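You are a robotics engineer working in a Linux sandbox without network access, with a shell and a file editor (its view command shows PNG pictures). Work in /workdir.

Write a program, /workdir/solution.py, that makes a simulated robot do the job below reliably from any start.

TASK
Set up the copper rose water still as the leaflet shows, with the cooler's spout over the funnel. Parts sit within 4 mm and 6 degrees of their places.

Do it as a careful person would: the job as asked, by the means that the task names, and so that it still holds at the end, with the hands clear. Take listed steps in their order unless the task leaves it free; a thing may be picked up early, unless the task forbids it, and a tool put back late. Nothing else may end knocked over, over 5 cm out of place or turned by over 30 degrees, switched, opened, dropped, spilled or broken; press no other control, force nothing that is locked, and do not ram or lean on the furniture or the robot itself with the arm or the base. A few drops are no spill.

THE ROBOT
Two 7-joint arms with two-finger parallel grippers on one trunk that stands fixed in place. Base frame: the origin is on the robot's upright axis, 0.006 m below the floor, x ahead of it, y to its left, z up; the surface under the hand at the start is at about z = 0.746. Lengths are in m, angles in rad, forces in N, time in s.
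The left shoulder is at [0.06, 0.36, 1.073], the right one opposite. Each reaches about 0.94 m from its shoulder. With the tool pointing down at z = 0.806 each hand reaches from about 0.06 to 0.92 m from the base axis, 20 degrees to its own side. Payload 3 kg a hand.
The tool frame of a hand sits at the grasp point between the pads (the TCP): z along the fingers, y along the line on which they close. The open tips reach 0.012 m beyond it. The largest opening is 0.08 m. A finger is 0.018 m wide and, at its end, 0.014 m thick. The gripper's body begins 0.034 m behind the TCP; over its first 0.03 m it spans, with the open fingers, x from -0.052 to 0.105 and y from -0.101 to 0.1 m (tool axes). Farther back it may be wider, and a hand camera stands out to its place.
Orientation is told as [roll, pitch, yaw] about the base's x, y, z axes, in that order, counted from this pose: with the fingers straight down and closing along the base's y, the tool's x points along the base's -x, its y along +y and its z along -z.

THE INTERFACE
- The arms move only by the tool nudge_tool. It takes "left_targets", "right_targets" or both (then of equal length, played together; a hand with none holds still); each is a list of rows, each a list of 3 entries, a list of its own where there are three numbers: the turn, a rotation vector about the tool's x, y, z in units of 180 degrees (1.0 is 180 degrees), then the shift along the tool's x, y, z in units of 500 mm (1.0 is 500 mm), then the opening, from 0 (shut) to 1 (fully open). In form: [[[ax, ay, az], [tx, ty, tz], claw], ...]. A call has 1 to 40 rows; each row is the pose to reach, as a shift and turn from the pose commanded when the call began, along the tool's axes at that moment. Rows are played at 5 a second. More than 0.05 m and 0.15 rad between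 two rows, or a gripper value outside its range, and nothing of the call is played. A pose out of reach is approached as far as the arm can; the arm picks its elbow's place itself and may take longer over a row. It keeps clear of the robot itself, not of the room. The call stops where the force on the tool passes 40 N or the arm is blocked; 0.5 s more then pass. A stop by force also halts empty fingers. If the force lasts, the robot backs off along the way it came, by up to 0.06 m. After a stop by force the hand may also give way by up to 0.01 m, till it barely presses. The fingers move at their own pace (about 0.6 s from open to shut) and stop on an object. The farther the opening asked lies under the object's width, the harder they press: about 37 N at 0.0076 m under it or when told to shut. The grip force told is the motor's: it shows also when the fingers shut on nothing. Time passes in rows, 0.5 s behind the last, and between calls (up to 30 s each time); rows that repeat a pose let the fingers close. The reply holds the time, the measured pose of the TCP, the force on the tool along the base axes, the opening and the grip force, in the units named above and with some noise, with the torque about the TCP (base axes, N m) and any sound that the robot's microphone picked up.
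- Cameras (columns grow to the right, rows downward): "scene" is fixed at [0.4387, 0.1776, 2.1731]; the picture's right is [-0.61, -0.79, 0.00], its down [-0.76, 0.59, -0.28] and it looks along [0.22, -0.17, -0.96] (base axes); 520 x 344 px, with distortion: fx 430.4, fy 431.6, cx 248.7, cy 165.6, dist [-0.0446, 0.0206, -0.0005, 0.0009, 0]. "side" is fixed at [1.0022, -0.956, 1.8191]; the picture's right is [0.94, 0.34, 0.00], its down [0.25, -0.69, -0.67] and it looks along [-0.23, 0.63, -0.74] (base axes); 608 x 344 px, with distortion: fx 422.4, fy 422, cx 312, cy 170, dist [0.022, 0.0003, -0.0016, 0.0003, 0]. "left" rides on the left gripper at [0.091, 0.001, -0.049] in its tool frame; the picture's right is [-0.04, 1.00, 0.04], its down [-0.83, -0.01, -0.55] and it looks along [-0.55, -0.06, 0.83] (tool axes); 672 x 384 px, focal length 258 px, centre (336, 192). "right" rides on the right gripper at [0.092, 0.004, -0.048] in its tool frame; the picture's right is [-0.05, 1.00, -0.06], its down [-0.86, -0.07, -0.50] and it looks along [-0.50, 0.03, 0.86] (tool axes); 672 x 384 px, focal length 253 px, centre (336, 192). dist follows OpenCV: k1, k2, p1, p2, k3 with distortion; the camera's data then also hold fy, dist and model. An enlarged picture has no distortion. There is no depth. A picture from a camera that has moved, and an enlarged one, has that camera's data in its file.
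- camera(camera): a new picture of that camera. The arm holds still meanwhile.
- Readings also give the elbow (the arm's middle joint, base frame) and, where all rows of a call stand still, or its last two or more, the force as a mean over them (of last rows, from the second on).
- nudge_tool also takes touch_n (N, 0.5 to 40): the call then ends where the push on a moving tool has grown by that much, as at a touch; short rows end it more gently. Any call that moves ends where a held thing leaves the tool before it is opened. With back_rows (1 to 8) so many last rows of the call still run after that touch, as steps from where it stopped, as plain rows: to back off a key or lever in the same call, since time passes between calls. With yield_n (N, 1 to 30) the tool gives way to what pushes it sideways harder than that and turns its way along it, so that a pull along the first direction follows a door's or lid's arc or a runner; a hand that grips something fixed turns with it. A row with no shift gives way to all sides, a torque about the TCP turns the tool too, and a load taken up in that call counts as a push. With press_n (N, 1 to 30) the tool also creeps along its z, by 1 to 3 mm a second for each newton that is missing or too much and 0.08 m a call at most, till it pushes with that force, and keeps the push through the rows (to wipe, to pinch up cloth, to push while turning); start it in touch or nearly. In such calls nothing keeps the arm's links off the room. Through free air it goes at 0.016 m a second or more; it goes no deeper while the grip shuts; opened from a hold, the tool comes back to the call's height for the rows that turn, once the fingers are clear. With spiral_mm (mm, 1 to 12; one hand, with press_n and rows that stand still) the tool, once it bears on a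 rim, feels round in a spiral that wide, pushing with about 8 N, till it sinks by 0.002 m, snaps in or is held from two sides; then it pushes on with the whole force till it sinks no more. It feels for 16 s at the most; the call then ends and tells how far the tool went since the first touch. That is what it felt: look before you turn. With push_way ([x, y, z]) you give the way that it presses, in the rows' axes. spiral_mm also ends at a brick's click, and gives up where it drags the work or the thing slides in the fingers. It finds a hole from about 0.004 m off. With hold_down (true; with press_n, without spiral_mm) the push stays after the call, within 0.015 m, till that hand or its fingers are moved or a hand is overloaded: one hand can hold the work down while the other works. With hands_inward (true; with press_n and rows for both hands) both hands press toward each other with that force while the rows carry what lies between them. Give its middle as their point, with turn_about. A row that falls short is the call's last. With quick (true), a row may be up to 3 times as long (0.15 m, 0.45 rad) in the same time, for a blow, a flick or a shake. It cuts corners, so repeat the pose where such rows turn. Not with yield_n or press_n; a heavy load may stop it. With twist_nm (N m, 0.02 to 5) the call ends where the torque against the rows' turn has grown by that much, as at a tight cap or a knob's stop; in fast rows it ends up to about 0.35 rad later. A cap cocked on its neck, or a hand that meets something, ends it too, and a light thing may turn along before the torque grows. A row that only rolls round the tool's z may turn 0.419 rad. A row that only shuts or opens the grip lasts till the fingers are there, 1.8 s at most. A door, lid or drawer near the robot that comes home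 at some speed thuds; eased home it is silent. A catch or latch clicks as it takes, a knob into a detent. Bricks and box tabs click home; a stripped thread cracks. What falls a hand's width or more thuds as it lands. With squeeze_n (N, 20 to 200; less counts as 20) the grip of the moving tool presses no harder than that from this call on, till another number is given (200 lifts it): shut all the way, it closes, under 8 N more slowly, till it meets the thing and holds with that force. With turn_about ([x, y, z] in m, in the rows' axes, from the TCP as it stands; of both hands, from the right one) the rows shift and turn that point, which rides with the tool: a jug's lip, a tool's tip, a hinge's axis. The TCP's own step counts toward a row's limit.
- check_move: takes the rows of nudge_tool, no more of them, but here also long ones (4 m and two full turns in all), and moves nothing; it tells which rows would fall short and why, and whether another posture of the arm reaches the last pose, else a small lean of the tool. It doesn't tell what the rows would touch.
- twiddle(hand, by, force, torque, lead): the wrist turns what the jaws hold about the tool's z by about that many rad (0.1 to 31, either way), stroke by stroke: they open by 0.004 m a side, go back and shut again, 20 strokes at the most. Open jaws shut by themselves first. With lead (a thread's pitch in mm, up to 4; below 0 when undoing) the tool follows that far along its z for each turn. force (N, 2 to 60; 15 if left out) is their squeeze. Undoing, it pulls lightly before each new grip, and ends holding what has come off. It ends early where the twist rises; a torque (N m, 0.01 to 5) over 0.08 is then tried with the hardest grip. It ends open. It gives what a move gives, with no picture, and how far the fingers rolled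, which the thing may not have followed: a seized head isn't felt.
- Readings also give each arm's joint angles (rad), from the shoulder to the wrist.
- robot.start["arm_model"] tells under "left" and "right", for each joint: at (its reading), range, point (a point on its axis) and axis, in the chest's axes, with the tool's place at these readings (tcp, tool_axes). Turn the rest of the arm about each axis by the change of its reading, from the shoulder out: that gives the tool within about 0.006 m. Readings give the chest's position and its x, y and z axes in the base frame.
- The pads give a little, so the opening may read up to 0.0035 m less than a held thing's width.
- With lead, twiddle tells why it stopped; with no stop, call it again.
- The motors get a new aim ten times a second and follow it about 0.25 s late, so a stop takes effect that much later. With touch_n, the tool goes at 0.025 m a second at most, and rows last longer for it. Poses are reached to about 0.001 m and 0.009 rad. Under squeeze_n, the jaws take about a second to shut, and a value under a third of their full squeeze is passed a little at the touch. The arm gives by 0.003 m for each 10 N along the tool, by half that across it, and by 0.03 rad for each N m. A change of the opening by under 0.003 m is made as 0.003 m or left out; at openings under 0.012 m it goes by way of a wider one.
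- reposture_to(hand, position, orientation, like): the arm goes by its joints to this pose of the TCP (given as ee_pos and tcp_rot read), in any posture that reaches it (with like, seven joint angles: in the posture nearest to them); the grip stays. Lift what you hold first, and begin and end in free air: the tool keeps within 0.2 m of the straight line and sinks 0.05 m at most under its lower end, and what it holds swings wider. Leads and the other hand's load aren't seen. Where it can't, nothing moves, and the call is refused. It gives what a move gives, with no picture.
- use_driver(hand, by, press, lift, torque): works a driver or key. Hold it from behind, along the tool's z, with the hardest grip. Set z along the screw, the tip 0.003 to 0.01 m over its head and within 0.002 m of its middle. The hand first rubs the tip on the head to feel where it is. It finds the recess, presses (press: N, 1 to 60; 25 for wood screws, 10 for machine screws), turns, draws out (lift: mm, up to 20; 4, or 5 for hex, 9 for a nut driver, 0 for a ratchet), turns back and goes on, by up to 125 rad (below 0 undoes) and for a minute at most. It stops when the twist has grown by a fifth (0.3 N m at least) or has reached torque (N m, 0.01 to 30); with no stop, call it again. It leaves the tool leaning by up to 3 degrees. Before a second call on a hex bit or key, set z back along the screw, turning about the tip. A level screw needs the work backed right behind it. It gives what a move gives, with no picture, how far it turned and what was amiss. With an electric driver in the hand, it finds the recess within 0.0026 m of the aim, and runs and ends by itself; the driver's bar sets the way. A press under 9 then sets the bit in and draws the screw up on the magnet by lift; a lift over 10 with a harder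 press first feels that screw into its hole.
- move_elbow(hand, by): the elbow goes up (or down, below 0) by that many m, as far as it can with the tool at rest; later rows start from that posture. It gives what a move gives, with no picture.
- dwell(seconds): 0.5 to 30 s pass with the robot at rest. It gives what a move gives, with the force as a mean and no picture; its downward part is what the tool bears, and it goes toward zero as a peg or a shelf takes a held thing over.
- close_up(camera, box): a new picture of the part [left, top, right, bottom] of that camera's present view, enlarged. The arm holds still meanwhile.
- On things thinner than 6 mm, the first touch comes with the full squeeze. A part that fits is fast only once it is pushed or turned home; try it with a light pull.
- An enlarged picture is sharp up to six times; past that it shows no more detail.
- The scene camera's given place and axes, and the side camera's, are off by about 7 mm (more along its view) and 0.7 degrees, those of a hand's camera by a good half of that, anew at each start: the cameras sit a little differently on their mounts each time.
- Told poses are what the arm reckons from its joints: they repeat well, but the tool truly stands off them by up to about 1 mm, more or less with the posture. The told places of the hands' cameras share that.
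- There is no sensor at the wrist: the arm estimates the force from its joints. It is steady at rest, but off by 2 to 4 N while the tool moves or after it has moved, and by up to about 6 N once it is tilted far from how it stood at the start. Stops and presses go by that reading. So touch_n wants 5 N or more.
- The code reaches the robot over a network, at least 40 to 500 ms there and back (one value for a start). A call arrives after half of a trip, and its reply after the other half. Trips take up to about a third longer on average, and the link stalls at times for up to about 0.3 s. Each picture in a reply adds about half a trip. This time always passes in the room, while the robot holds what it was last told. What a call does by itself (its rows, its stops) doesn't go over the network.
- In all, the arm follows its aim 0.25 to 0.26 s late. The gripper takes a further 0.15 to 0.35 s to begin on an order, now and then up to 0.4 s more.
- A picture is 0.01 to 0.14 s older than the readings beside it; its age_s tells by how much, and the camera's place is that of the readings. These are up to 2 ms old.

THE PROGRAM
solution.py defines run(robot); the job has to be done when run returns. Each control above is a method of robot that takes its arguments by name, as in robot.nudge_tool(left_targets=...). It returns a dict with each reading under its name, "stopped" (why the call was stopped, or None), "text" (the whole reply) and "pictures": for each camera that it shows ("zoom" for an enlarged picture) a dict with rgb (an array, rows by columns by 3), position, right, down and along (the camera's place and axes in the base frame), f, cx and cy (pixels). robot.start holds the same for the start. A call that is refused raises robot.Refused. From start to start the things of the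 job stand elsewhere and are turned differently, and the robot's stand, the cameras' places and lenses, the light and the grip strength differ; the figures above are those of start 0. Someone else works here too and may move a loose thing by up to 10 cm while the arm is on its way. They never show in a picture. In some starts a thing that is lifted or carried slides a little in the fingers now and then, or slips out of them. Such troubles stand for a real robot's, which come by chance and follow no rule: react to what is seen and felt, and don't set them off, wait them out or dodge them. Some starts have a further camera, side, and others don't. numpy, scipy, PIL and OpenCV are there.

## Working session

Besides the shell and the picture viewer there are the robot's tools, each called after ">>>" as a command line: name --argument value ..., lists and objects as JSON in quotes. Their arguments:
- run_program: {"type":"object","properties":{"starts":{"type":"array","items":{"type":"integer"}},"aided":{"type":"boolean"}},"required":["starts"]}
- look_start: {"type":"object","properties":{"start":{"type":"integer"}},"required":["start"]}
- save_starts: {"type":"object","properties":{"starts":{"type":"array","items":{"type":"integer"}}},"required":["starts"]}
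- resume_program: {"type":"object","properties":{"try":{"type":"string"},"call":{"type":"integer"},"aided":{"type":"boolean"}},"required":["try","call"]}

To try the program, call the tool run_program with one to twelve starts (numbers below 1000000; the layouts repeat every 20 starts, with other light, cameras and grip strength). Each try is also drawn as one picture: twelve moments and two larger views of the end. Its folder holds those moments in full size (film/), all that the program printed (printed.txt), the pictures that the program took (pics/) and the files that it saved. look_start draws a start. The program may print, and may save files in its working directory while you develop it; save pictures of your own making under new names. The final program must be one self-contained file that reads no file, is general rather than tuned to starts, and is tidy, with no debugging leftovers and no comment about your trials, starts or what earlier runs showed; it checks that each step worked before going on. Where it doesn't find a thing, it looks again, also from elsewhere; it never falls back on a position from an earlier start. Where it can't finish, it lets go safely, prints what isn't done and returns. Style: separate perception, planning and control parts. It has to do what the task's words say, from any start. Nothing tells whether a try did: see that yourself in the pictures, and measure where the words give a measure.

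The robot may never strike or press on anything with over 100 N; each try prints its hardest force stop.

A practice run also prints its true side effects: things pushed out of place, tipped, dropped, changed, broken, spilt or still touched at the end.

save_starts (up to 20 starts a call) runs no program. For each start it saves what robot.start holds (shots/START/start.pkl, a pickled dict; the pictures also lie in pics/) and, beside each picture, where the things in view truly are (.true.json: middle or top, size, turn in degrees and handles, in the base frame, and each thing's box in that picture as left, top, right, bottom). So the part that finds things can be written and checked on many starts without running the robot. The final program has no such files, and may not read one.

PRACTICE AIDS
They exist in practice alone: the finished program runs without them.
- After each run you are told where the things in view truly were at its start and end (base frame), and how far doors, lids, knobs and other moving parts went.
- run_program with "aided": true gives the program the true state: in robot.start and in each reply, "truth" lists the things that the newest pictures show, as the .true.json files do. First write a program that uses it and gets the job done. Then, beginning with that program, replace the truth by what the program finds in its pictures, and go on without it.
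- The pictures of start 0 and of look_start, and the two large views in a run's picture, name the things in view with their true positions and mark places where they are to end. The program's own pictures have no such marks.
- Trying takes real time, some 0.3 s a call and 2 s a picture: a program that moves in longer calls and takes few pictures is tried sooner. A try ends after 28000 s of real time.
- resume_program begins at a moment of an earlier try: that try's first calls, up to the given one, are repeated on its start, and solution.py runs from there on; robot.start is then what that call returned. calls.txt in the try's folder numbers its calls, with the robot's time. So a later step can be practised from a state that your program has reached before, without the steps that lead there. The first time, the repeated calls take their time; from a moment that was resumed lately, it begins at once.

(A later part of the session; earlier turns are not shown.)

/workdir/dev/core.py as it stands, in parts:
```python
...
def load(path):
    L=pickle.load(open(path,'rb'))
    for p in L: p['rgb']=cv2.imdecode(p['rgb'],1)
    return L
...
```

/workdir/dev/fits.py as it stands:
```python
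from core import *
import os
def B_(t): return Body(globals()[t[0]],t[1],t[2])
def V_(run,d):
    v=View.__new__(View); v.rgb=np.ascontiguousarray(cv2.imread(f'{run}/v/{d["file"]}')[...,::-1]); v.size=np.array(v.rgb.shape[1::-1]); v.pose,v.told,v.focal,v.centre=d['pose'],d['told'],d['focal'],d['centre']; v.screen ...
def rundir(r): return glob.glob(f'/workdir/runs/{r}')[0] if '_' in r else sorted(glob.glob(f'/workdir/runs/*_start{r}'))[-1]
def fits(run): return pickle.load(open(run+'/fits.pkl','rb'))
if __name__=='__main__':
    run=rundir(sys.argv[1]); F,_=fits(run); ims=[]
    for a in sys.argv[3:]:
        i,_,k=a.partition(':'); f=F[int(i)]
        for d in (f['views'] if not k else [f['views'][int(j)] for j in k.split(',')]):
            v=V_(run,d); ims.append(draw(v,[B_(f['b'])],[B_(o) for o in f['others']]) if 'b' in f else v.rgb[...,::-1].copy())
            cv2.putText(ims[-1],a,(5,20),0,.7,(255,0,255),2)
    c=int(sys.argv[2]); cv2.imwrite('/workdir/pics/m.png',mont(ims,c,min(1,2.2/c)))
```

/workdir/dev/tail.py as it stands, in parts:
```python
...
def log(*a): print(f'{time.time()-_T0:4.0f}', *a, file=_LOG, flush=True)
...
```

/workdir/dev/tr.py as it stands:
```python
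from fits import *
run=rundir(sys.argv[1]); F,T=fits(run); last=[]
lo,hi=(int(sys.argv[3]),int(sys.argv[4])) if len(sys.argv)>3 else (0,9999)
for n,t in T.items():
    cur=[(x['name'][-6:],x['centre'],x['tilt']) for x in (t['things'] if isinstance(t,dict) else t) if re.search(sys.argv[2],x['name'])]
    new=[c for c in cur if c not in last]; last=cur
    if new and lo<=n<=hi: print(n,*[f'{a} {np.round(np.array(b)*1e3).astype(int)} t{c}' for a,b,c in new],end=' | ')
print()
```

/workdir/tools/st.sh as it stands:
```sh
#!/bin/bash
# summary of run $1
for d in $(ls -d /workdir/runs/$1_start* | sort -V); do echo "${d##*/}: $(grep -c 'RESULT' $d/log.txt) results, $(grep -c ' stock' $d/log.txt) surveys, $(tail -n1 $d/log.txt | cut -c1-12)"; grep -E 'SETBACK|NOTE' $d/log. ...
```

>>> run_program --starts '[0,1,2,3,4,5]' --aided true

```text
start 0: the program ran to its end; ended at 1701 s after 755 calls; force stops 0; side effects: none; picture: runs/017_start0/film.png
truly, at the start (base frame, m): spirit burner middle [0.76, 0.174, 0.765], turned -102.0 degrees; tripod leg middle [0.642, -0.464, 0.795], turned 47.0 degrees; tripod leg middle [0.637, -0.421, 0.795], turned 1.0 degrees; tripod leg middle [0.632, -0.378, 0.795], turned 81.0 degrees; tripod ring middle [0.849, 0.186, 0.751], turned -103.0 degrees; copper boiler middle [0.648, 0.309, 0.781], turned -113.0 degrees; sieve plate middle [0.615, 0.015, 0.781], turned -78.0 degrees; copper column middle [0.735, -0.446, 0.776], turned -85.0 degrees; petal sieve middle [0.722, -0.515, 0.772], turned -88.0 degrees; copper dome middle [0.861, 0.352, 0.777], turned -122.0 degrees; wooden pillar middle [0.883, -0.361, 0.812], turned 39.0 degrees; blue phial middle [0.63, -0.048, 0.776], turned -104.0 degrees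; small funnel middle [0.881, -0.428, 0.774], turned -59.0 degrees; copper cooler middle [0.726, -0.342, 0.782], turned -85.0 degrees; cooling coil middle [0.745, 0.322, 0.787], turned -112.0 degrees; swan neck pipe middle [0.68, 0.136, 0.798], turned 83.0 degrees
truly, at the end (base frame, m): spirit burner middle [0.805, -0.002, 0.787], turned 52.0 degrees; tripod leg middle [0.776, 0.039, 0.795], turned -43.0 degrees; tripod leg middle [0.783, -0.048, 0.795], turned -91.0 degrees; tripod leg middle [0.854, 0.002, 0.795], turned -172.0 degrees; tripod ring middle [0.813, -0.002, 0.834], turned -86.0 degrees; copper boiler middle [0.806, -0.002, 0.861], turned 12.0 degrees; sieve plate middle [0.806, -0.002, 0.865], turned 27.0 degrees; copper column middle [0.805, -0.002, 0.914], turned 49.0 degrees; petal sieve middle [0.805, -0.002, 0.931], turned 77.0 degrees; copper dome middle [0.806, -0.002, 0.963], turned -168.0 degrees; wooden pillar middle [0.813, -0.122, 0.811], turned 115.0 degrees; blue phial middle [0.817, -0.181, 0.797], turned -20.0 degrees; small funnel middle [0.818, -0.182, 0.832], turned 77.0 degrees; copper cooler middle [0.815, -0.14, 0.894], turned -86.0 degrees; cooling coil middle [0.815, -0.122, 0.915], turned 13.0 degrees; swan neck pipe middle [0.811, -0.063, 0.99], turned -86.0 degrees
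Looking again, since the pipe does not go into its seat.
Looking again, since the pipe does not go into its seat.
Looking again, since the pipe does not go into its seat.

start 1: the program ran to its end; ended at 411 s after 155 calls; force stops 0; side effects: none; picture: runs/017_start1/film.png
truly, at the start (base frame, m): spirit burner middle [0.721, -0.474, 0.764], turned -131.0 degrees; tripod leg middle [0.622, -0.368, 0.795], turned -29.0 degrees; tripod leg middle [0.612, -0.412, 0.795], turned 137.0 degrees; tripod leg middle [0.601, -0.455, 0.795], turned 157.0 degrees; tripod ring middle [0.865, 0.096, 0.749], turned -99.0 degrees; copper boiler middle [0.896, 0.288, 0.78], turned -75.0 degrees; sieve plate middle [0.655, -0.036, 0.78], turned -88.0 degrees; copper column middle [0.643, 0.28, 0.775], turned -103.0 degrees; petal sieve middle [0.589, -0.191, 0.771], turned -96.0 degrees; copper dome middle [0.725, 0.118, 0.776], turned -97.0 degrees; wooden pillar middle [0.88, -0.419, 0.813], turned -118.0 degrees; blue phial middle [0.738, 0.227, 0.775], turned -125.0 degrees; small funnel middle [0.855, -0.484, 0.773], turned 42.0 degrees; copper cooler middle [0.694, -0.382, 0.781], turned -99.0 degrees; cooling coil middle [0.752, -0.557, 0.786], turned -89.0 degrees; swan neck pipe middle [0.626, 0.116, 0.798], turned -85.0 degrees
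truly, at the end (base frame, m): spirit burner middle [0.826, -0.062, 0.786], turned 2.0 degrees; tripod leg middle [0.875, -0.077, 0.795], turned 116.0 degrees; tripod leg middle [0.763, -0.207, 0.813], turned 81.0 degrees; tripod leg middle [0.815, -0.012, 0.795], turned 82.0 degrees; tripod ring middle [0.865, 0.096, 0.749], turned -99.0 degrees; copper boiler middle [0.896, 0.288, 0.78], turned -75.0 degrees; sieve plate middle [0.655, -0.036, 0.78], turned -88.0 degrees; copper column middle [0.643, 0.28, 0.775], turned -103.0 degrees; petal sieve middle [0.589, -0.191, 0.771], turned -96.0 degrees; copper dome middle [0.725, 0.118, 0.776], turned -97.0 degrees; wooden pillar middle [0.88, -0.419, 0.813], turned -118.0 degrees; blue phial middle [0.738, 0.227, 0.775], turned -125.0 degrees; small funnel middle [0.855, -0.484, 0.773], turned 42.0 degrees; copper cooler middle [0.694, -0.382, 0.781], turned -99.0 degrees; cooling coil middle [0.752, -0.557, 0.786], turned -89.0 degrees; swan neck pipe middle [0.626, 0.116, 0.798], turned -85.0 degrees
Looking again, since the right hand was stopped on its way.
Not done: the left hand was stopped on its way

start 2: the program ran to its end; ended at 1082 s after 485 calls; force stops 0; side effects: none; picture: runs/017_start2/film.png
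truly, at the start (base frame, m): spirit burner middle [0.729, 0.13, 0.764], turned -95.0 degrees; tripod leg middle [0.612, 0.187, 0.794], turned 4.0 degrees; tripod leg middle [0.607, 0.144, 0.794], turned -45.0 degrees; tripod leg middle [0.602, 0.101, 0.794], turned 49.0 degrees; tripod ring middle [0.866, 0.139, 0.749], turned -107.0 degrees; copper boiler middle [0.859, 0.288, 0.779], turned -77.0 degrees; sieve plate middle [0.662, 0.302, 0.779], turned -81.0 degrees; copper column middle [0.755, 0.311, 0.774], turned -90.0 degrees; petal sieve middle [0.61, -0.109, 0.77], turned -130.0 degrees; copper dome middle [0.685, -0.459, 0.775], turned -90.0 degrees; wooden pillar middle [0.638, -0.226, 0.811], turned -88.0 degrees; blue phial middle [0.736, -0.515, 0.774], turned -95.0 degrees; small funnel middle [0.606, -0.285, 0.772], turned -33.0 degrees; copper cooler middle [0.74, -0.364, 0.781], turned -78.0 degrees; cooling coil middle [0.661, 0.023, 0.785], turned -85.0 degrees; swan neck pipe middle [0.817, -0.42, 0.797], turned -86.0 degrees
truly, at the end (base frame, m): spirit burner middle [0.827, -0.046, 0.785], turned -101.0 degrees; tripod leg middle [0.797, -0.087, 0.794], turned 44.0 degrees; tripod leg middle [0.806, 0.0, 0.794], turned -144.0 degrees; tripod leg middle [0.877, -0.052, 0.794], turned -33.0 degrees; tripod ring middle [0.835, -0.048, 0.832], turned -96.0 degrees; copper boiler middle [0.826, -0.047, 0.86], turned -144.0 degrees; sieve plate middle [0.826, -0.047, 0.864], turned 63.0 degrees; copper column middle [0.825, -0.046, 0.913], turned -26.0 degrees; petal sieve middle [0.825, -0.046, 0.931], turned 24.0 degrees; copper dome middle [0.825, -0.046, 0.963], turned 13.0 degrees; wooden pillar middle [0.812, -0.166, 0.809], turned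 -76.0 degrees; blue phial middle [0.806, -0.226, 0.796], turned 79.0 degrees; small funnel middle [0.806, -0.225, 0.83], turned 29.0 degrees; copper cooler middle [0.81, -0.183, 0.894], turned -96.0 degrees; cooling coil middle [0.811, -0.165, 0.914], turned -82.0 degrees; swan neck pipe middle [0.818, -0.106, 0.99], turned -97.0 degrees

start 3: the program ran to its end; ended at 1286 s after 558 calls; force stops 0; side effects: sl neck on the floor; picture: runs/017_start3/film.png
truly, at the start (base frame, m): spirit burner middle [0.723, 0.107, 0.753], turned -82.0 degrees; tripod leg middle [0.611, 0.189, 0.782], turned 72.0 degrees; tripod leg middle [0.623, 0.149, 0.782], turned -57.0 degrees; tripod leg middle [0.635, 0.109, 0.782], turned 65.0 degrees; tripod ring middle [0.896, 0.161, 0.739], turned -96.0 degrees; copper boiler middle [0.927, 0.264, 0.768], turned -131.0 degrees; sieve plate middle [0.648, 0.051, 0.768], turned -65.0 degrees; copper column middle [0.64, -0.203, 0.763], turned -130.0 degrees; petal sieve middle [0.736, 0.206, 0.759], turned -91.0 degrees; copper dome middle [0.615, 0.334, 0.764], turned -96.0 degrees; wooden pillar middle [0.839, -0.288, 0.798], turned -16.0 degrees; blue phial middle [0.781, -0.535, 0.763], turned -124.0 degrees; small funnel middle [0.82, -0.35, 0.761], turned -179.0 degrees; copper cooler middle [0.712, -0.337, 0.769], turned -97.0 degrees; cooling coil middle [0.696, -0.45, 0.774], turned -126.0 degrees; swan neck pipe middle [0.601, -0.379, 0.785], turned -92.0 degrees
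truly, at the end (base frame, m): spirit burner middle [0.825, 0.007, 0.773], turned 45.0 degrees; tripod leg middle [0.791, -0.028, 0.782], turned 80.0 degrees; tripod leg middle [0.871, -0.005, 0.782], turned 101.0 degrees; tripod leg middle [0.81, 0.053, 0.782], turned -26.0 degrees; tripod ring middle [0.831, 0.004, 0.819], turned -104.0 degrees; copper boiler middle [0.824, 0.006, 0.846], turned -106.0 degrees; sieve plate middle [0.824, 0.005, 0.849], turned 51.0 degrees; copper column middle [0.824, 0.005, 0.897], turned -134.0 degrees; petal sieve middle [0.823, 0.006, 0.913], turned 35.0 degrees; copper dome middle [0.824, 0.005, 0.944], turned 59.0 degrees; wooden pillar middle [0.796, -0.106, 0.796], turned 68.0 degrees; blue phial middle [0.782, -0.163, 0.784], turned 72.0 degrees; small funnel middle [0.782, -0.162, 0.817], turned -26.0 degrees; copper cooler middle [0.792, -0.123, 0.878], turned -104.0 degrees; cooling coil middle [0.797, -0.106, 0.897], turned -160.0 degrees; swan neck pipe middle [0.249, -0.066, 0.039], turned -26.0 degrees
Looking again, since the pipe is not where it was.
Looking again, since the pipe was not found.
Looking again, since the pipe was not found.
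Looking again, since the pipe was not found.
Not done: the left hand was stopped on its way

start 4: the program ran to its end; ended at 775 s after 283 calls; force stops 0; side effects: none; picture: runs/017_start4/film.png
truly, at the start (base frame, m): spirit burner middle [0.712, 0.118, 0.758], turned -83.0 degrees; tripod leg middle [0.6, -0.315, 0.789], turned -77.0 degrees; tripod leg middle [0.588, -0.357, 0.789], turned -143.0 degrees; tripod leg middle [0.575, -0.399, 0.789], turned 126.0 degrees; tripod ring middle [0.846, 0.1, 0.744], turned -115.0 degrees; copper boiler middle [0.725, -0.325, 0.774], turned -87.0 degrees; sieve plate middle [0.64, 0.304, 0.774], turned -114.0 degrees; copper column middle [0.691, -0.567, 0.769], turned -136.0 degrees; petal sieve middle [0.664, 0.01, 0.765], turned -92.0 degrees; copper dome middle [0.734, 0.274, 0.77], turned -90.0 degrees; wooden pillar middle [0.865, -0.392, 0.806], turned 128.0 degrees; blue phial middle [0.655, -0.056, 0.769], turned -69.0 degrees; small funnel middle [0.846, -0.457, 0.767], turned 63.0 degrees; copper cooler middle [0.869, 0.295, 0.775], turned -83.0 degrees; cooling coil middle [0.744, -0.445, 0.78], turned -71.0 degrees; swan neck pipe middle [0.634, 0.146, 0.792], turned -112.0 degrees
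truly, at the end (base frame, m): spirit burner middle [0.835, -0.047, 0.78], turned 160.0 degrees; tripod leg middle [0.686, -0.157, 0.745], turned -74.0 degrees; tripod leg middle [0.816, -0.001, 0.789], turned 137.0 degrees; tripod leg middle [0.885, -0.055, 0.789], turned 67.0 degrees; tripod ring middle [0.846, 0.1, 0.744], turned -115.0 degrees; copper boiler middle [0.725, -0.325, 0.774], turned -87.0 degrees; sieve plate middle [0.64, 0.304, 0.774], turned -114.0 degrees; copper column middle [0.691, -0.567, 0.769], turned -136.0 degrees; petal sieve middle [0.664, 0.01, 0.765], turned -92.0 degrees; copper dome middle [0.734, 0.274, 0.77], turned -90.0 degrees; wooden pillar middle [0.865, -0.392, 0.806], turned 128.0 degrees; blue phial middle [0.655, -0.056, 0.769], turned -69.0 degrees; small funnel middle [0.846, -0.457, 0.767], turned 63.0 degrees; copper cooler middle [0.869, 0.295, 0.775], turned -83.0 degrees; cooling coil middle [0.744, -0.445, 0.78], turned -71.0 degrees; swan neck pipe middle [0.634, 0.146, 0.792], turned -112.0 degrees
Looking again, since the right hand was stopped on its way.
Looking again, since the third leg was not found.
Looking again, since the third leg was not found.
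Looking again, since the third leg was not found.
Looking again, since the third leg was not found.
Not done: the third leg could not be put in its place

start 5: the program ran to its end; ended at 1221 s after 553 calls; force stops 0; side effects: none; picture: runs/017_start5/film.png
truly, at the start (base frame, m): spirit burner middle [0.696, 0.177, 0.75], turned -80.0 degrees; tripod leg middle [0.623, 0.232, 0.779], turned 10.0 degrees; tripod leg middle [0.616, 0.19, 0.779], turned 150.0 degrees; tripod leg middle [0.608, 0.148, 0.779], turned -75.0 degrees; tripod ring middle [0.823, 0.184, 0.735], turned -103.0 degrees; copper boiler middle [0.847, 0.336, 0.765], turned -133.0 degrees; sieve plate middle [0.68, 0.081, 0.765], turned -69.0 degrees; copper column middle [0.611, 0.33, 0.76], turned -102.0 degrees; petal sieve middle [0.67, -0.054, 0.756], turned -83.0 degrees; copper dome middle [0.714, 0.288, 0.761], turned -103.0 degrees; wooden pillar middle [0.843, -0.31, 0.796], turned -38.0 degrees; blue phial middle [0.775, -0.502, 0.76], turned -52.0 degrees; small funnel middle [0.884, -0.362, 0.758], turned 123.0 degrees; copper cooler middle [0.723, -0.278, 0.766], turned -105.0 degrees; cooling coil middle [0.757, -0.39, 0.771], turned -120.0 degrees; swan neck pipe middle [0.62, -0.236, 0.782], turned -80.0 degrees
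truly, at the end (base frame, m): spirit burner middle [0.799, -0.002, 0.771], turned 69.0 degrees; tripod leg middle [0.775, 0.041, 0.779], turned 71.0 degrees; tripod leg middle [0.773, -0.044, 0.779], turned -142.0 degrees; tripod leg middle [0.848, -0.003, 0.779], turned -168.0 degrees; tripod ring middle [0.795, -0.009, 0.817], turned 149.0 degrees; copper boiler middle [0.799, -0.002, 0.844], turned 177.0 degrees; sieve plate middle [0.798, -0.003, 0.848], turned 20.0 degrees; copper column middle [0.799, -0.003, 0.897], turned 28.0 degrees; petal sieve middle [0.798, -0.003, 0.914], turned -164.0 degrees; copper dome middle [0.799, -0.003, 0.945], turned 17.0 degrees; wooden pillar middle [0.797, -0.12, 0.794], turned -57.0 degrees; blue phial middle [0.797, -0.18, 0.781], turned 147.0 degrees; small funnel middle [0.797, -0.181, 0.815], turned -126.0 degrees; copper cooler middle [0.797, -0.137, 0.877], turned -92.0 degrees; cooling coil middle [0.797, -0.121, 0.897], turned -23.0 degrees; swan neck pipe middle [0.798, -0.062, 0.971], turned -91.0 degrees
Looking again, since the sieve plate is not where it was.
```

```bash
cd /workdir && bash tools/st.sh 017; sort -k2 -n /tmp/mem.log | tail -1; grep RESULT runs/017_start5/log.txt
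```

```text
017_start0: 20 results, 4 surveys, 1470 end
 756   load #111 q 0.77 rot [-0.3 -0.4  0.4] foot [2.7 0.1 0.3] tilt [-0.4  0.3] NOTE pipe slid
 875 SETBACK the pipe does not go into its seat
1076 SETBACK the pipe does not go into its seat
1160   load #147 q 0.86 rot [ 0.5 -1.1  1.1] foot [1.8 2.1 0.7] tilt [-1.2 -0.5] NOTE pipe slid
1280 SETBACK the pipe does not go into its seat
017_start1: 3 results, 1 surveys,  314 end
 190   load #6 q 0.92 rot [ 0.1 -0.4  0. ] foot [ 0.3  0.3 -4.6] tilt [-0.4 -0.1] NOTE burner slid
 295 SETBACK the right hand was stopped on its way
 314 SETBACK the left hand was stopped on its way
017_start2: 17 results, 1 surveys,  849 end
 755   load #111 q 0.80 rot [-0.5 -0.5 -1. ] foot [ 3.   0.2 -1.8] tilt [-0.5  0.5] NOTE pipe slid
017_start3: 16 results, 4 surveys, 1015 end
 757   load #111 q 0.66 rot [-4.2  3.3 -0.6] foot [ -7.8 -10.5  -3.3] tilt [3.3 4. ] NOTE pipe slid
 766 SETBACK the coil is not where it was
 773   load #114 q 0.84 rot [0.  0.  0.1] foot [-2.6 -3.2  2.3] tilt [ 0.2 -0.3] NOTE pipe slid
 783 SETBACK the pipe is not where it was
 846 SETBACK the pipe was not found
 914 SETBACK the pipe was not found
 981 SETBACK the pipe was not found
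1015 SETBACK the left hand was stopped on its way
017_start4: 3 results, 6 surveys,  593 end
 255 SETBACK the right hand was stopped on its way
 352 SETBACK the third leg was not found
 407 SETBACK the third leg was not found
 469 SETBACK the third leg was not found
 531 SETBACK the third leg was not found
 593 SETBACK the third leg could not be put in its place
017_start5: 18 results, 2 surveys,  981 end
 382 SETBACK the sieve plate is not where it was
 901   load #122 q 0.87 rot [ 3.5 -3.6  2.2] foot [ 6.4  7.9 -0.3] tilt [-3.9 -4.9] NOTE pipe slid
16:25:11 2540 4.42
 195   RESULT burner off [-0.6 -0.9  0.2] tilt 0.1 yaw -0.0 q 0.90
 233   RESULT first leg off [0.8 0.2 0.2] tilt 1.0 yaw -0.0 q 0.88
 271   RESULT second leg off [-0.5  1.   0.3] tilt 1.0 yaw 0.0 q 0.88
 308   RESULT third leg off [-1.  -1.2 -0.2] tilt 1.2 yaw -0.0 q 0.95
 342   RESULT ring off [-0.  -0.2  0.3] tilt 0.2 yaw 0.0 q 0.78
 373   RESULT boiler off [ 1.2 -0.4  0.3] tilt 0.5 yaw -0.0 q 0.76
 489   RESULT sieve plate off [-0.1 -1.   0.7] tilt 0.7 yaw 0.0 q 0.83
 527   RESULT column off [ 0.6 -0.1  0.7] tilt 0.2 yaw -0.0 q 0.85
 563   RESULT petal sieve off [-1.  -0.3 -0.2] tilt 0.3 yaw 0.0 q 0.83
 608   RESULT dome off [ 0.3 -0.6 -0.2] tilt 0.3 yaw -0.0 q 0.80
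 649   RESULT phial off [ 0.8 -0.3 -0.2] tilt 0.2 yaw 0.0 q 0.86
 688   RESULT pillar off [ 0.6 -0.5 -0.4] tilt 0.1 yaw 0.0 q 0.89
 734   RESULT funnel off [ 0.4 -0.9  0.1] tilt 0.8 yaw 0.0 q 0.82
 770   RESULT cooler off [-0.1  0.1 -0. ] tilt 0.2 yaw -0.1 q 0.86
 815   RESULT coil off [ 0.9 -0.8  1. ] tilt 1.1 yaw -0.0 q 0.72
 880   RESULT pipe off [-1.5 -6.6 -0.5] tilt 1.4 yaw 1.9 q 0.55
 930   RESULT pipe off [ 1.6 -2.  -0.1] tilt 1.9 yaw -0.5 q 0.84
 976   RESULT thermometer off [0.8 0.7 0.1] tilt 1.2 yaw 0.0 q 0.87
```

View /workdir/runs/017_start5/film.png

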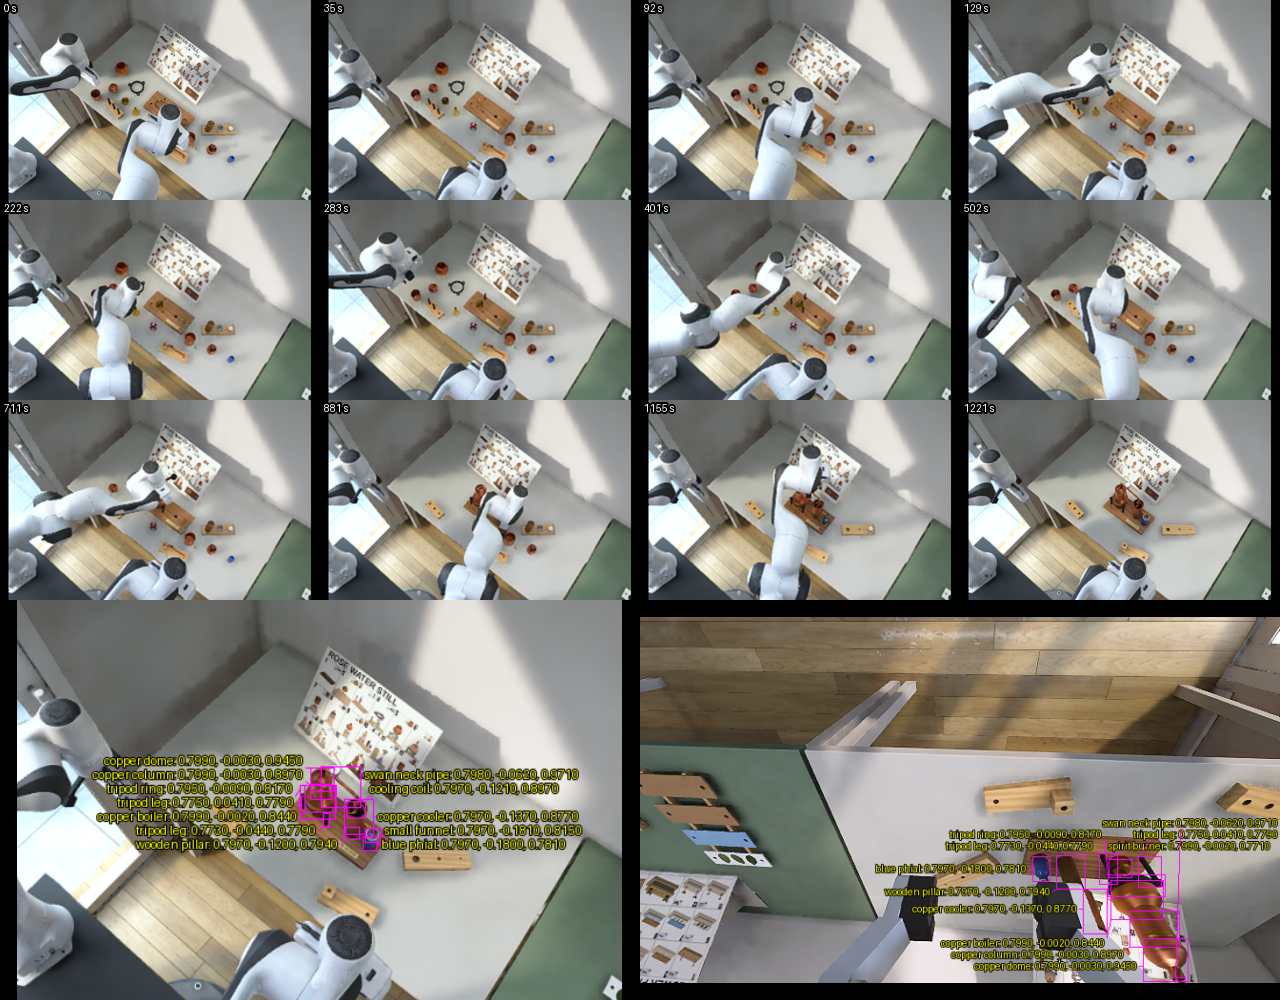

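```bash
cd /workdir && for s in 1 4; do awk '/== third leg/,0' runs/017_start$s/log.txt | head -28 | tail -n +8 | cut -c1-210; echo; done; python dev/tr.py 4 leg 125 160
```

```text
 287   fit #24 third leg 1 q 0.95 d [-0.1  0.4 -0.4] at [ 611.2 -411.5  793.9] tilt [0. 0.] yaw 76.6
 288      mv c137 t359 r n5  [ 611.5 -412.   817.5] [ -0.1  -5.7 126.4] F [-1.4 -1.7 -1.1] w 11.5 q [-0.3  0.5  0.1  2.1  0.   0.6 -2.3] 
 291      mv c138 t362 r n12  [ 611.4 -411.7  867.3] [ -0.1  -5.7 126.4] F [-1.  -1.3 -0.3] w 11.8 q [-0.3  0.4  0.2  2.2  0.   0.7 -2.3] 
 292   load #25 q 0.93 rot [ 0.1  0.2 -0. ] foot [-0.5  0.3  0.3] tilt [ 0.2 -0.1] 
 295      mv c140 t367 r n23  [ 787.  -171.6  933.6] [-0.1 -5.5 61.8] F [-1.3 -2.4 -0.8] w 0.0 q [ 0.2  0.7  0.1  1.3  0.   1.  -0.9] STOP stopped in row 15 (right hand): the held thing left the tool
 295 SETBACK the right hand was stopped on its way
 296      mv c141 t370 r n12  [ 786.8 -171.9  983.2] [-0.2 -5.6 61.9] F [ 0.1 -1.4 -0.5] w 0.0 q [ 0.2  0.7  0.1  1.3  0.   1.1 -0.8] 
 298      mv c142 t375 r n23  [ 419.8 -330.  1080.1] [-0.2  0.   0.3] F [ 0.2 -1.3 -0.3] w 0.0 q [ 0.1 -0.6  0.   2.6  0.   1.1  0.1] 
 300      mv c143 t379 l n15  [ 600.1  260.7 1029.6] [0.2 0.  0. ] F [ 0.1 -3.   0.4] w 80.1 q [ 1.   0.1 -0.8  2.1  0.1  1.   0.1] 
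 302      mv c145 t384 l n20  [ 740.   300.3 1029.9] [ -0.2   8.8 -90.1] F [ 0.3 -1.7 -0.6] w 80.1 q [ 0.6  0.5 -0.6  1.5  0.1  1.2 -1.6] 
 305      mv c147 t390 l n20  [ 760.3  200.8 1029.7] [  -0.3   20.  -172.1] F [ 0.9 -0.8  0.7] w 80.1 q [ 0.5  0.4 -0.3  1.7 -0.   0.7 -2.7] 
 307      mv c149 t395 l n20  [ 680.6   60.2 1029. ] [  0.2   0.4 -74.4] F [ 0.3 -0.7 -1.3] w 80.1 q [ 0.8  0.5 -0.5  1.5  0.2  1.2 -1. ] 
 309      mv c151 t400 l n17  [ 620.5   20.4 1029.2] [ 0.1 -0.2  0. ] F [ 0.8 -2.2 -1.7] w 80.1 q [ 1.1  0.5 -0.7  1.7  0.3  1.1  0.4] 
 312      mv c153 t404 l n17  [ 720.3   60.3 1029.4] [ 0.1 -0.1 68.6] F [ 2.2 -3.1 -2. ] w 80.1 q [ 1.   0.8 -0.8  1.3  0.5  1.3  1.4] 
 314      mv c155 t409 l n21  [ 427.1  321.8 1079.3] [ 0.5 -0.4  1.4] F [ 1.  -1.3  0. ] w 80.1 q [ 1.  -0.8 -0.8  2.6 -0.6  1.3  0.6] STOP stopped in row 18 (left hand): the arm was blocked; the comm
 314 SETBACK the left hand was stopped on its way
 314 end


156 od leg [ 588 -356  839] t0 | 158 od leg [ 683 -152  839] t0 | 159 od leg [762  21 830] t0 | 
```

```bash
cd /workdir && awk '/== pipe/,0' runs/017_start3/log.txt | head -34 | sed 's/ q \[.*\] / /' | cut -c1-190; python dev/tr.py 3 pipe
```

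```text
 744 == pipe right hold 0 cost 3.0 pitch,yaw [-18.   57.5] 
 746      mv c432 t959 r n19  [ 600.8 -361.3  930.7] [  0.2 -18.1  57.5] F [2.1 0.1 0. ] w 31.9 
 747   fit #108 pipe 1 q 0.89 d [ 1.7  2.4 -1.2] at [ 602.2 -375.2  782.8] tilt [0. 0.] yaw -92.1
 748      mv c434 t963 r n14 {'touch_n': 10} [ 602.  -358.9  880.2] [  0.2 -18.1  57.9] F [ 1.1 -0.7 -0.3] w 31.9 
 749   fit #109 pipe 1 q 0.84 d [0.2 0.2 0.9] at [ 602.4 -375.   783.7] tilt [0. 0.] yaw -92.0
 750      mv c436 t966 r n13 {'touch_n': 10} [ 602.2 -358.9  831. ] [  0.2 -18.1  57.9] F [ 1.9  0.7 -0.7] w 31.9 
 751   fit #110 pipe 1 q 0.49 d [ 3.9  7.1 -0.7] at [ 606.3 -367.8  783. ] tilt [0. 0.] yaw -92.8
 752      mv c438 t969 r n5 {'touch_n': 10} [ 606.2 -351.3  829.9] [  0.2 -18.1  57.4] F [ 0.4 -0.9 -3. ] w 31.9 
 753      mv c439 t971 r n5  [ 606.3 -351.2  830. ] [  0.1 -18.1  57.4] F [ 0.7 -0.3 -2.5] w 11.3 
 756      mv c440 t974 r n11  [ 606.1 -351.6  874.9] [  0.2 -18.2  57.4] F [ 1.1 -0.1 -5.6] w 10.3 
 757   load #111 q 0.66 rot [-4.2  3.3 -0.6] foot [ -7.8 -10.5  -3.3] tilt [3.3 4. ] NOTE pipe slid
 760      mv c442 t977 r n13  [ 705.8 -226.  1055.2] [  0.2 -20.   53. ] F [ 0.7 -0.2 -3.8] w 10.3 
 763      mv c443 t981 r n13  [ 853.2  -38.5 1056. ] [ -0.6 -23.5  47. ] F [ 0.1 -0.8 -3.8] w 10.3 
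 766      mv c445 t983 r n8  [ 814.6   24.5 1055.1] [ -0.6 -23.5  47. ] F [ 2.  -0.6 -4.9] w 10.3 
 766   fit #112 dome 2 q 0.82 d [-0.3 -0.1 -0.8] at [823.9   4.7 943.3] tilt [0.1 0.1] yaw 155.9
 766   fit #113 coil 2 q 0.00 d [-8. -8.  0.] at [ 788.3 -114.9  896.5] tilt [0.2 0.5] yaw -34.1
 766 SETBACK the coil is not where it was
 770      mv c447 t987 r n13  [ 650.6 -273.2 1054.4] [ -0.2 -23.3  55.9] F [ 3.5  0.9 -4.6] w 10.3 
 773      mv c448 t990 r n12  [ 609.2 -348.   875.6] [ -0.1 -23.5  58.1] F [ 0.9 -0.6 -0.8] w 10.3 
 773   load #114 q 0.84 rot [0.  0.  0.1] foot [-2.6 -3.2  2.3] tilt [ 0.2 -0.3] NOTE pipe slid
 776      mv c450 t993 r n9 {'touch_n': 7} [ 611.5 -344.5  852.9] [ -0.1 -23.5  58.1] F [-0.6  1.  -1.9] w 10.3 
 778      mv c451 t995 r n19 {'touch_n': 7} [ 611.6 -344.4  843.6] [ -0.1 -23.4  58.1] F [ 0.8  1.1 -0.7] w 0.0 STOP stopped in row 7 (right hand): the force on the tool changed
 778   RELEASE off [-215.5 -314.8 -171.2] F [ 0.8  1.1 -0.7]
 779      mv c452 t998 r n5  [ 611.7 -344.4  843.7] [ -0.1 -23.4  58.1] F [ 0.9  1.3 -0.8] w 23.0  heard=thud, thud, thud
 781      mv c454 t1000 r n10  [ 611.5 -344.5  883.8] [ -0.1 -23.4  58.1] F [-0.5  0.6 -5. ] w 23.0 
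 783      mv c455 t1003 r n9  [ 611.4 -344.5  913.6] [ -0.1 -23.4  58.1] F [-0.9 -0.4 -3.6] w 23.0 
 783   fit #115 pipe 2 q 0.19 d [-1.7 -8.7  1. ] at [ 604.6 -376.6  784. ] tilt [-0.6  0. ] yaw -89.5
 783 SETBACK the pipe is not where it was
 783   RESULT pipe off [-214.9 -315.2 -186.3] tilt 0.0 yaw 11.1 q 0.19
 785      mv c457 t1006 r n12  [ 610.7 -344.5  963.7] [ -0.1 -23.4  58.1] F [ 3.1  1.6 -4.6] w 23.0 
 788      mv c458 t1011 r n20  [ 419.2 -329.5 1080. ] [ 0.  -0.2  0. ] F [ 2.4  1.  -2.5] w 23.0 
 791      mv c459 t1016 l n15  [ 600.   260.6 1029.3] [0.2 0.3 0.1] F [-2.4  0.3  1.9] w 79.6 
 794      mv c461 t1020 l n20  [ 739.5  300.9 1029.1] [ -0.3   8.5 -89.8] F [-2.9  0.   0.6] w 79.6 
 795      mv c462 t1022 l n4  [ 740.1  300.2 1029.9] [  0.    8.9 -90.3] F [-1.9  0.4 -0.2] w 79.6 
1 k pipe [ 601 -379  785] t0 | 439 k pipe [ 600 -378  785] t0 | 440 k pipe [ 600 -379  829] t2 | 442 k pipe [ 698 -252 1008] t3 | 443 k pipe [ 845  -62 1008] t7 | 445 k pipe [ 807    1 1007] t7 | 447 k pipe [ 646 -298 1006] t7 | 448 k pipe [ 606 -372  827] t7 | 450 k pipe [ 608 -369  804] t7 | 451 k pipe [ 504 -356  733] t56 | 452 k pipe [251 -67  39] t89 | 458 k pipe [251 -67  39] t90 | 473 k pipe [250 -67  39] t90 | 504 k pipe [250 -66  39] t90 | 531 k pipe [249 -66  39] t90 | 
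```

```bash
cd /workdir
grep -B3 "left hand was stopped" runs/017_start3/log.txt | cut -c1-220; awk '/== third leg/,0' runs/017_start4/log.txt | head -5; grep -B8 "right hand was stopped" runs/017_start4/log.txt | cut -c1-150; python - <<'EOF'
import re,glob,numpy as np
for f in sorted(glob.glob('/workdir/runs/017*/log.txt')):
    Q={'l':[],'r':[]}
    for l in open(f):
        m=re.search(r' ([lr]) n\d+.* q \[(.*?)\]',l)
        if m: Q[m[1]].append(np.array(m[2].split(),float))
    print(f[-15:-8],*[f'{k} q1 {np.array(v)[:,0].min()}..{np.array(v)[:,0].max()} q3 {np.array(v)[:,2].min()}..{np.array(v)[:,2].max()}' for k,v in Q.items()])
import pickle
s=pickle.load(open('/workdir/shots/0/start.pkl','rb')); print({k:np.round(v,3).tolist() for k,v in s['arm_model']['left'].items()}); print([k for k in s])
EOF
```

```text
1008      mv c554 t1277 l n17  [ 619.7   19.8 1029.8] [-0.2 -0.1  0. ] F [-1.6  0.5  1.1] w 79.6 q [ 1.   0.4 -0.6  1.7  0.2  1.1  0.4] 
1011      mv c556 t1281 l n17  [ 719.7   59.5 1029.9] [-0.3  0.  68.6] F [-1.7  0.   2.1] w 79.6 q [ 0.9  0.7 -0.7  1.3  0.5  1.3  1.4] 
1015      mv c558 t1286 l n21  [ 421.4  329.  1079.4] [-0.5 -0.5 -0.2] F [-0.8 -0.8  2. ] w 79.6 q [ 0.9 -0.8 -0.7  2.6 -0.5  1.3  0.6] STOP stopped in row 19 (left hand): the arm was blocked; the comm
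1015 SETBACK the left hand was stopped on its way
 246   fit #16 second leg 1 q 0.95 d [ 0.  -0.1 -0.3] at [ 600.2 -314.4  790. ] tilt [0. 0.] yaw 73.3
 247      mv c113 t287 r n14 {'touch_n': 10} [ 599.7 -313.9  813.9] [-0.2 17.8 73.4] F [ 0.3 -0.3  0.9] w 29.7 q [ 0.3  0.5 -0.1  2.1 -0.4  0.7 -0.8] 
 248   fit #17 second leg 1 q 0.96 d [ 0.2  0.5 -0.9] at [ 600.4 -313.9  789.1] tilt [0. 0.] yaw 73.3
 248      mv c115 t289 r n4 {'touch_n': 10} [ 600.1 -313.1  813.1] [-0.2 17.8 73.4] F [0.2 0.3 0.8] w 29.7 q [ 0.3  0.5 -0.1  2.1 -0.4  0.7 -0.8] 
 250      mv c116 t291 r n5  [ 600.2 -313.1  813.1] [-0.1 18.3 73.4] F [0.2 0.3 0.5] w 11.4 q [ 0.3  0.5 -0.1  2.1 -0.4  0.7 -0.8] 
 252      mv c117 t294 r n12  [ 600.1 -313.6  863. ] [-0.1 18.3 73.4] F [ 0.7  1.2 -0.8] w 11.4 q [ 0.3  0.4 -0.1  2.1 -0.3  0.8 -0.9] 
 253   load #18 q 0.93 rot [ 0.1 -0.2  0. ] foot [-0.2  0.4  0. ] tilt [-0.2 -0.1] 
 255      mv c119 t297 r n13  [ 664.3 -180.4  863.7] [  0.3  18.1 124.9] F [ 0.5 -0.4 -0.4] w 0.0 q [ 0.3  0.5  0.   1.9 -0.5  0.7 -1.4] STOP stopped 
 255 SETBACK the right hand was stopped on its way
_start0 l q1 -0.1..1.1 q3 -0.8..0.5 r q1 -0.3..1.1 q3 -0.9..0.5
_start1 l q1 0.0..1.1 q3 -0.8..0.3 r q1 -0.3..0.4 q3 -0.5..0.4
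_start2 l q1 -0.1..1.1 q3 -0.7..0.3 r q1 -0.5..0.9 q3 -0.3..0.8
_start3 l q1 -0.4..1.0 q3 -0.7..0.7 r q1 -0.2..1.0 q3 -0.8..0.2
_start4 l q1 -0.1..2.4 q3 -2.4..0.4 r q1 -0.5..0.7 q3 -0.6..0.7
_start5 l q1 -0.1..2.4 q3 -2.4..0.4 r q1 -0.8..0.7 q3 -0.3..1.2Traceback (most recent call last):
  File "<stdin>", line 9, in <module>
    return _wrapfunc(a, 'round', decimals=decimals, out=out)
    return _wrapit(obj, method, *args, **kwds)
    result = getattr(arr, method)(*args, **kwds)
numpy._core._exceptions._UFuncOutputCastingError: Cannot cast ufunc 'multiply' output from dtype('float64') to dtype('bool') with casting rule 'same_kind'
```

```bash
cd /workdir && awk '/== pipe/,0' runs/017_start0/log.txt | head -42 | sed 's/ q \[[^]]*\] / /' | cut -c1-170; python dev/tr.py 0 'pipe|dome|coil' 420 480; python dev/fits.py 0 2 110 111 112 114 115; cp pics/m.png pics/m0.png; python dev/fits.py 3 2 110 111 113
```

```text
 743 == pipe left hold 0 cost 3.0 pitch,yaw [ 24.  -36.5] 
 745      mv c440 t987 l n14  [ 711.9   34.1 1025.1] [  0.3  31.2 -89.2] F [ 1.5 -2.1 -1.2] w 32.3 
 747      mv c441 t990 l n14  [679.8 116.5 947.9] [  0.2  24.1 -36.7] F [ 0.9 -0.3 -2. ] w 32.3 
 747   fit #108 pipe 1 q 0.86 d [-0.  -0.5  1.7] at [680.3 134.7 800.2] tilt [0. 0.] yaw 83.0
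 749      mv c443 t994 l n13 {'touch_n': 10} [679.7 116.4 899.2] [  0.2  24.2 -37.2] F [ 0.  -1.2 -1.4] w 32.3 
 749   fit #109 pipe 1 q 0.82 d [-0.2  0.1  0.3] at [680.1 134.7 800.5] tilt [0. 0.] yaw 82.9
 751      mv c445 t998 l n13 {'touch_n': 10} [679.9 116.4 849.6] [  0.2  24.2 -37.2] F [-0.8 -0.6 -1.9] w 32.3 
 752   fit #110 pipe 1 q 0.79 d [-0.   0.2 -0. ] at [680.1 134.9 800.5] tilt [0. 0.] yaw 82.4
 753      mv c447 t1000 l n5  [679.9 116.4 849.6] [  0.1  24.2 -37.2] F [-0.7 -0.8 -1.8] w 12.6 
 756      mv c448 t1003 l n11  [679.5 116.2 894.6] [  0.1  24.2 -37.2] F [ 0.3 -0.8 -3.7] w 12.6 
 756   load #111 q 0.77 rot [-0.3 -0.4  0.4] foot [2.7 0.1 0.3] tilt [-0.4  0.3] NOTE pipe slid
 761      mv c450 t1009 l n21  [ 728.7   69.6 1137.9] [  -0.2   24.3 -112.3] F [ 0.4 -2.5 -1.9] w 12.6 
 765      mv c451 t1014 l n21  [ 789.3   11.  1078.2] [  0.3  24.5 153.9] F [ 2.2 -0.4 -2.2] w 12.6 
 767      mv c453 t1016 l n8  [ 754.1  -60.3 1077.9] [  0.3  24.5 153.9] F [ 1.4 -0.7 -0.9] w 12.6 
 768   fit #112 dome 2 q 0.80 d [-0.1  0.5  0.4] at [804.8  -0.7 964.2] tilt [ 0.2 -0.4] yaw -45.7
 768   fit #113 coil 2 q 0.46 d [-0.1 -0.3 -0.8] at [ 813.1 -121.8  915.2] tilt [0.2 0.8] yaw 124.3
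 770      mv c455 t1019 l n8  [ 807.4  -42.  1077.9] [  0.3  24.5 153.9] F [ 2.7 -0.9 -1.6] w 12.6 
 771   load #114 q 0.86 rot [-0.9 -0.2  0.4] foot [ 0.8 -1.4  1. ] tilt [0.1 0.9] 
 773      mv c457 t1022 l n9 {'touch_n': 7} [ 806.7  -42.2 1055.3] [ -0.4  24.2 153.1] F [ 1.8 -0.8 -0.4] w 12.6 
 782      mv c458 t1025 l n16 {'touch_n': 7} [ 806.8  -41.9 1040.8] [ -0.3  24.2 153.1] F [ 1.1 -0.9 -0.1] w 12.6 STOP stopped in row 12 (left hand): the force on the too
 790      mv c459 t1028 l n8 {'touch_n': 14} [ 806.   -42.7 1040.7] [ -0.9  24.4 153.3] F [ 0.7 -0.3 11.9] w 12.6 
 794      mv c460 t1029 l n1  [ 805.7  -42.8 1041. ] [ -1.2  24.5 153.1] F [ 0.6 -0.3  0.4] w 12.6 
 799      mv c461 t1031 l n9  [ 806.1  -43.3 1075.3] [ -1.4  24.4 153.1] F [ 2.2 -1.6 -2.1] w 12.6 
 799   load #115 q 0.87 rot [-0.8  0.4 -0.2] foot [-0.2 -1.2  0.1] tilt [-0.2  0.3] 
 801      mv c463 t1034 l n8  [ 788.2   11.3 1076.3] [ -1.7  23.9 153.5] F [ 1.8 -0.4 -1.3] w 12.6 
 804      mv c465 t1036 l n8  [ 752.9  -60.6 1074.3] [ -1.7  23.9 153.5] F [ 2.7 -1.3 -2.4] w 12.6 
 805   fit #116 dome 2 q 0.81 d [ 0.5 -1.1  0.4] at [805.3  -1.8 964.6] tilt [ 0.1 -0.3] yaw -45.7
 805   fit #117 coil 2 q 0.46 d [ 0.2 -0.4 -0. ] at [ 813.3 -122.2  915.2] tilt [0.3 0.8] yaw 124.3
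 807      mv c467 t1039 l n8  [ 806.4  -43.3 1075.7] [ -1.7  23.9 153.5] F [ 2.  -1.3  0.8] w 12.6 
 808      mv c468 t1041 l n4  [ 806.9  -42.5 1075.6] [ -1.7  23.9 152.6] F [ 1.6 -1.3  0.1] w 12.6 
 809   load #118 q 0.87 rot [-0.   0.5  0.1] foot [-0.3 -0.4  0.1] tilt [ 0.6 -0.2] 
 811      mv c470 t1044 l n9 {'touch_n': 7} [ 805.4  -42.3 1054.6] [ -1.6  24.4 152.6] F [ 2.  -0.1 -0.7] w 12.6 
 818      mv c471 t1047 l n16 {'touch_n': 7} [ 806.1  -42.3 1040.7] [ -1.6  24.9 152.6] F [ 0.5 -0.7  0.1] w 12.6 STOP stopped in row 12 (left hand): the force on the too
 828      mv c472 t1049 l n9 {'touch_n': 14} [ 805.8  -42.8 1040.6] [ -1.9  24.7 152.4] F [ 1.   0.4 13.2] w 12.6 
 831      mv c473 t1050 l n1  [ 806.1  -42.7 1040.9] [ -2.   24.3 152.4] F [ 1.5 -0.4  1.1] w 12.6 
 835      mv c474 t1053 l n9  [ 805.6  -42.4 1074.9] [ -2.1  24.1 152.4] F [ 1.4 -1.3 -2. ] w 12.6 
 836   load #119 q 0.86 rot [-0.5 -0.2 -0.1] foot [ 0.5 -0.3 -0.3] tilt [0.1 0.2] 
 839      mv c476 t1056 l n8  [ 787.9   11.  1076.5] [ -2.4  23.9 152.7] F [ 2.3 -2.1 -1. ] w 12.6 
 841      mv c478 t1058 l n8  [ 752.   -60.3 1073.5] [ -2.4  23.9 152.7] F [ 2.  -0.6 -0.1] w 12.6 
 842   fit #120 dome 2 q 0.80 d [0.3 0.2 0.2] at [805.6  -1.6 964.8] tilt [ 0.1 -0.2] yaw -45.7
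 842   fit #121 coil 2 q 0.47 d [0.3 0.4 0.1] at [ 813.6 -121.7  915.2] tilt [0.2 1. ] yaw 124.3
 844      mv c480 t1061 l n8  [ 805.9  -43.  1075.5] [ -2.4  23.9 152.7] F [ 1.5 -0.5 -0.7] w 12.6 
420 g coil [744 323 787] t1 | 421 g coil [744 323 817] t1 | 422 g coil [745 321 818] t1 | 424 g coil [ 642  252 1096] t1 | 425 g coil [ 731   45 1095] t0 | 426 g coil [769 -86 995] t0 | 428 g coil [ 775 -165  996] t0 | 430 g coil [ 813 -122  996] t0 | 432 g coil [ 812 -121  976] t0 | 433 g coil [ 813 -122  938] t0 | 434 g coil [ 813 -122  915] t0 | 447 k pipe [681 136 799] t1 | 448 k pipe [681 136 844] t1 | 450 k pipe [ 748   73 1087] t1 | 451 k pipe [ 792  -10 1027] t1 | 453 k pipe [ 756  -81 1027] t1 | 455 k pipe [ 810  -63 1027] t1 | 457 k pipe [ 809  -62 1004] t1 | 458 r dome [805  -2 963] t0 k pipe [809 -63 990] t1 | 460 k pipe [808 -63 990] t2 | 461 k pipe [ 809  -63 1025] t2 | 463 k pipe [ 790   -8 1025] t2 | 465 k pipe [ 755  -80 1023] t2 | 467 k pipe [ 809  -63 1025] t2 | 468 k pipe [ 809  -62 1025] t2 | 470 k pipe [ 808  -62 1004] t2 | 471 k pipe [809 -63 990] t2 | 472 g coil [ 813 -123  915] t0 k pipe [808 -63 990] t2 | 473 g coil [ 813 -122  915] t0 | 474 k pipe [ 808  -62 1024] t2 | 476 k pipe [ 791   -9 1025] t2 | 478 k pipe [ 755  -80 1022] t2 | 480 k pipe [ 809  -63 1024] t2 | 
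```

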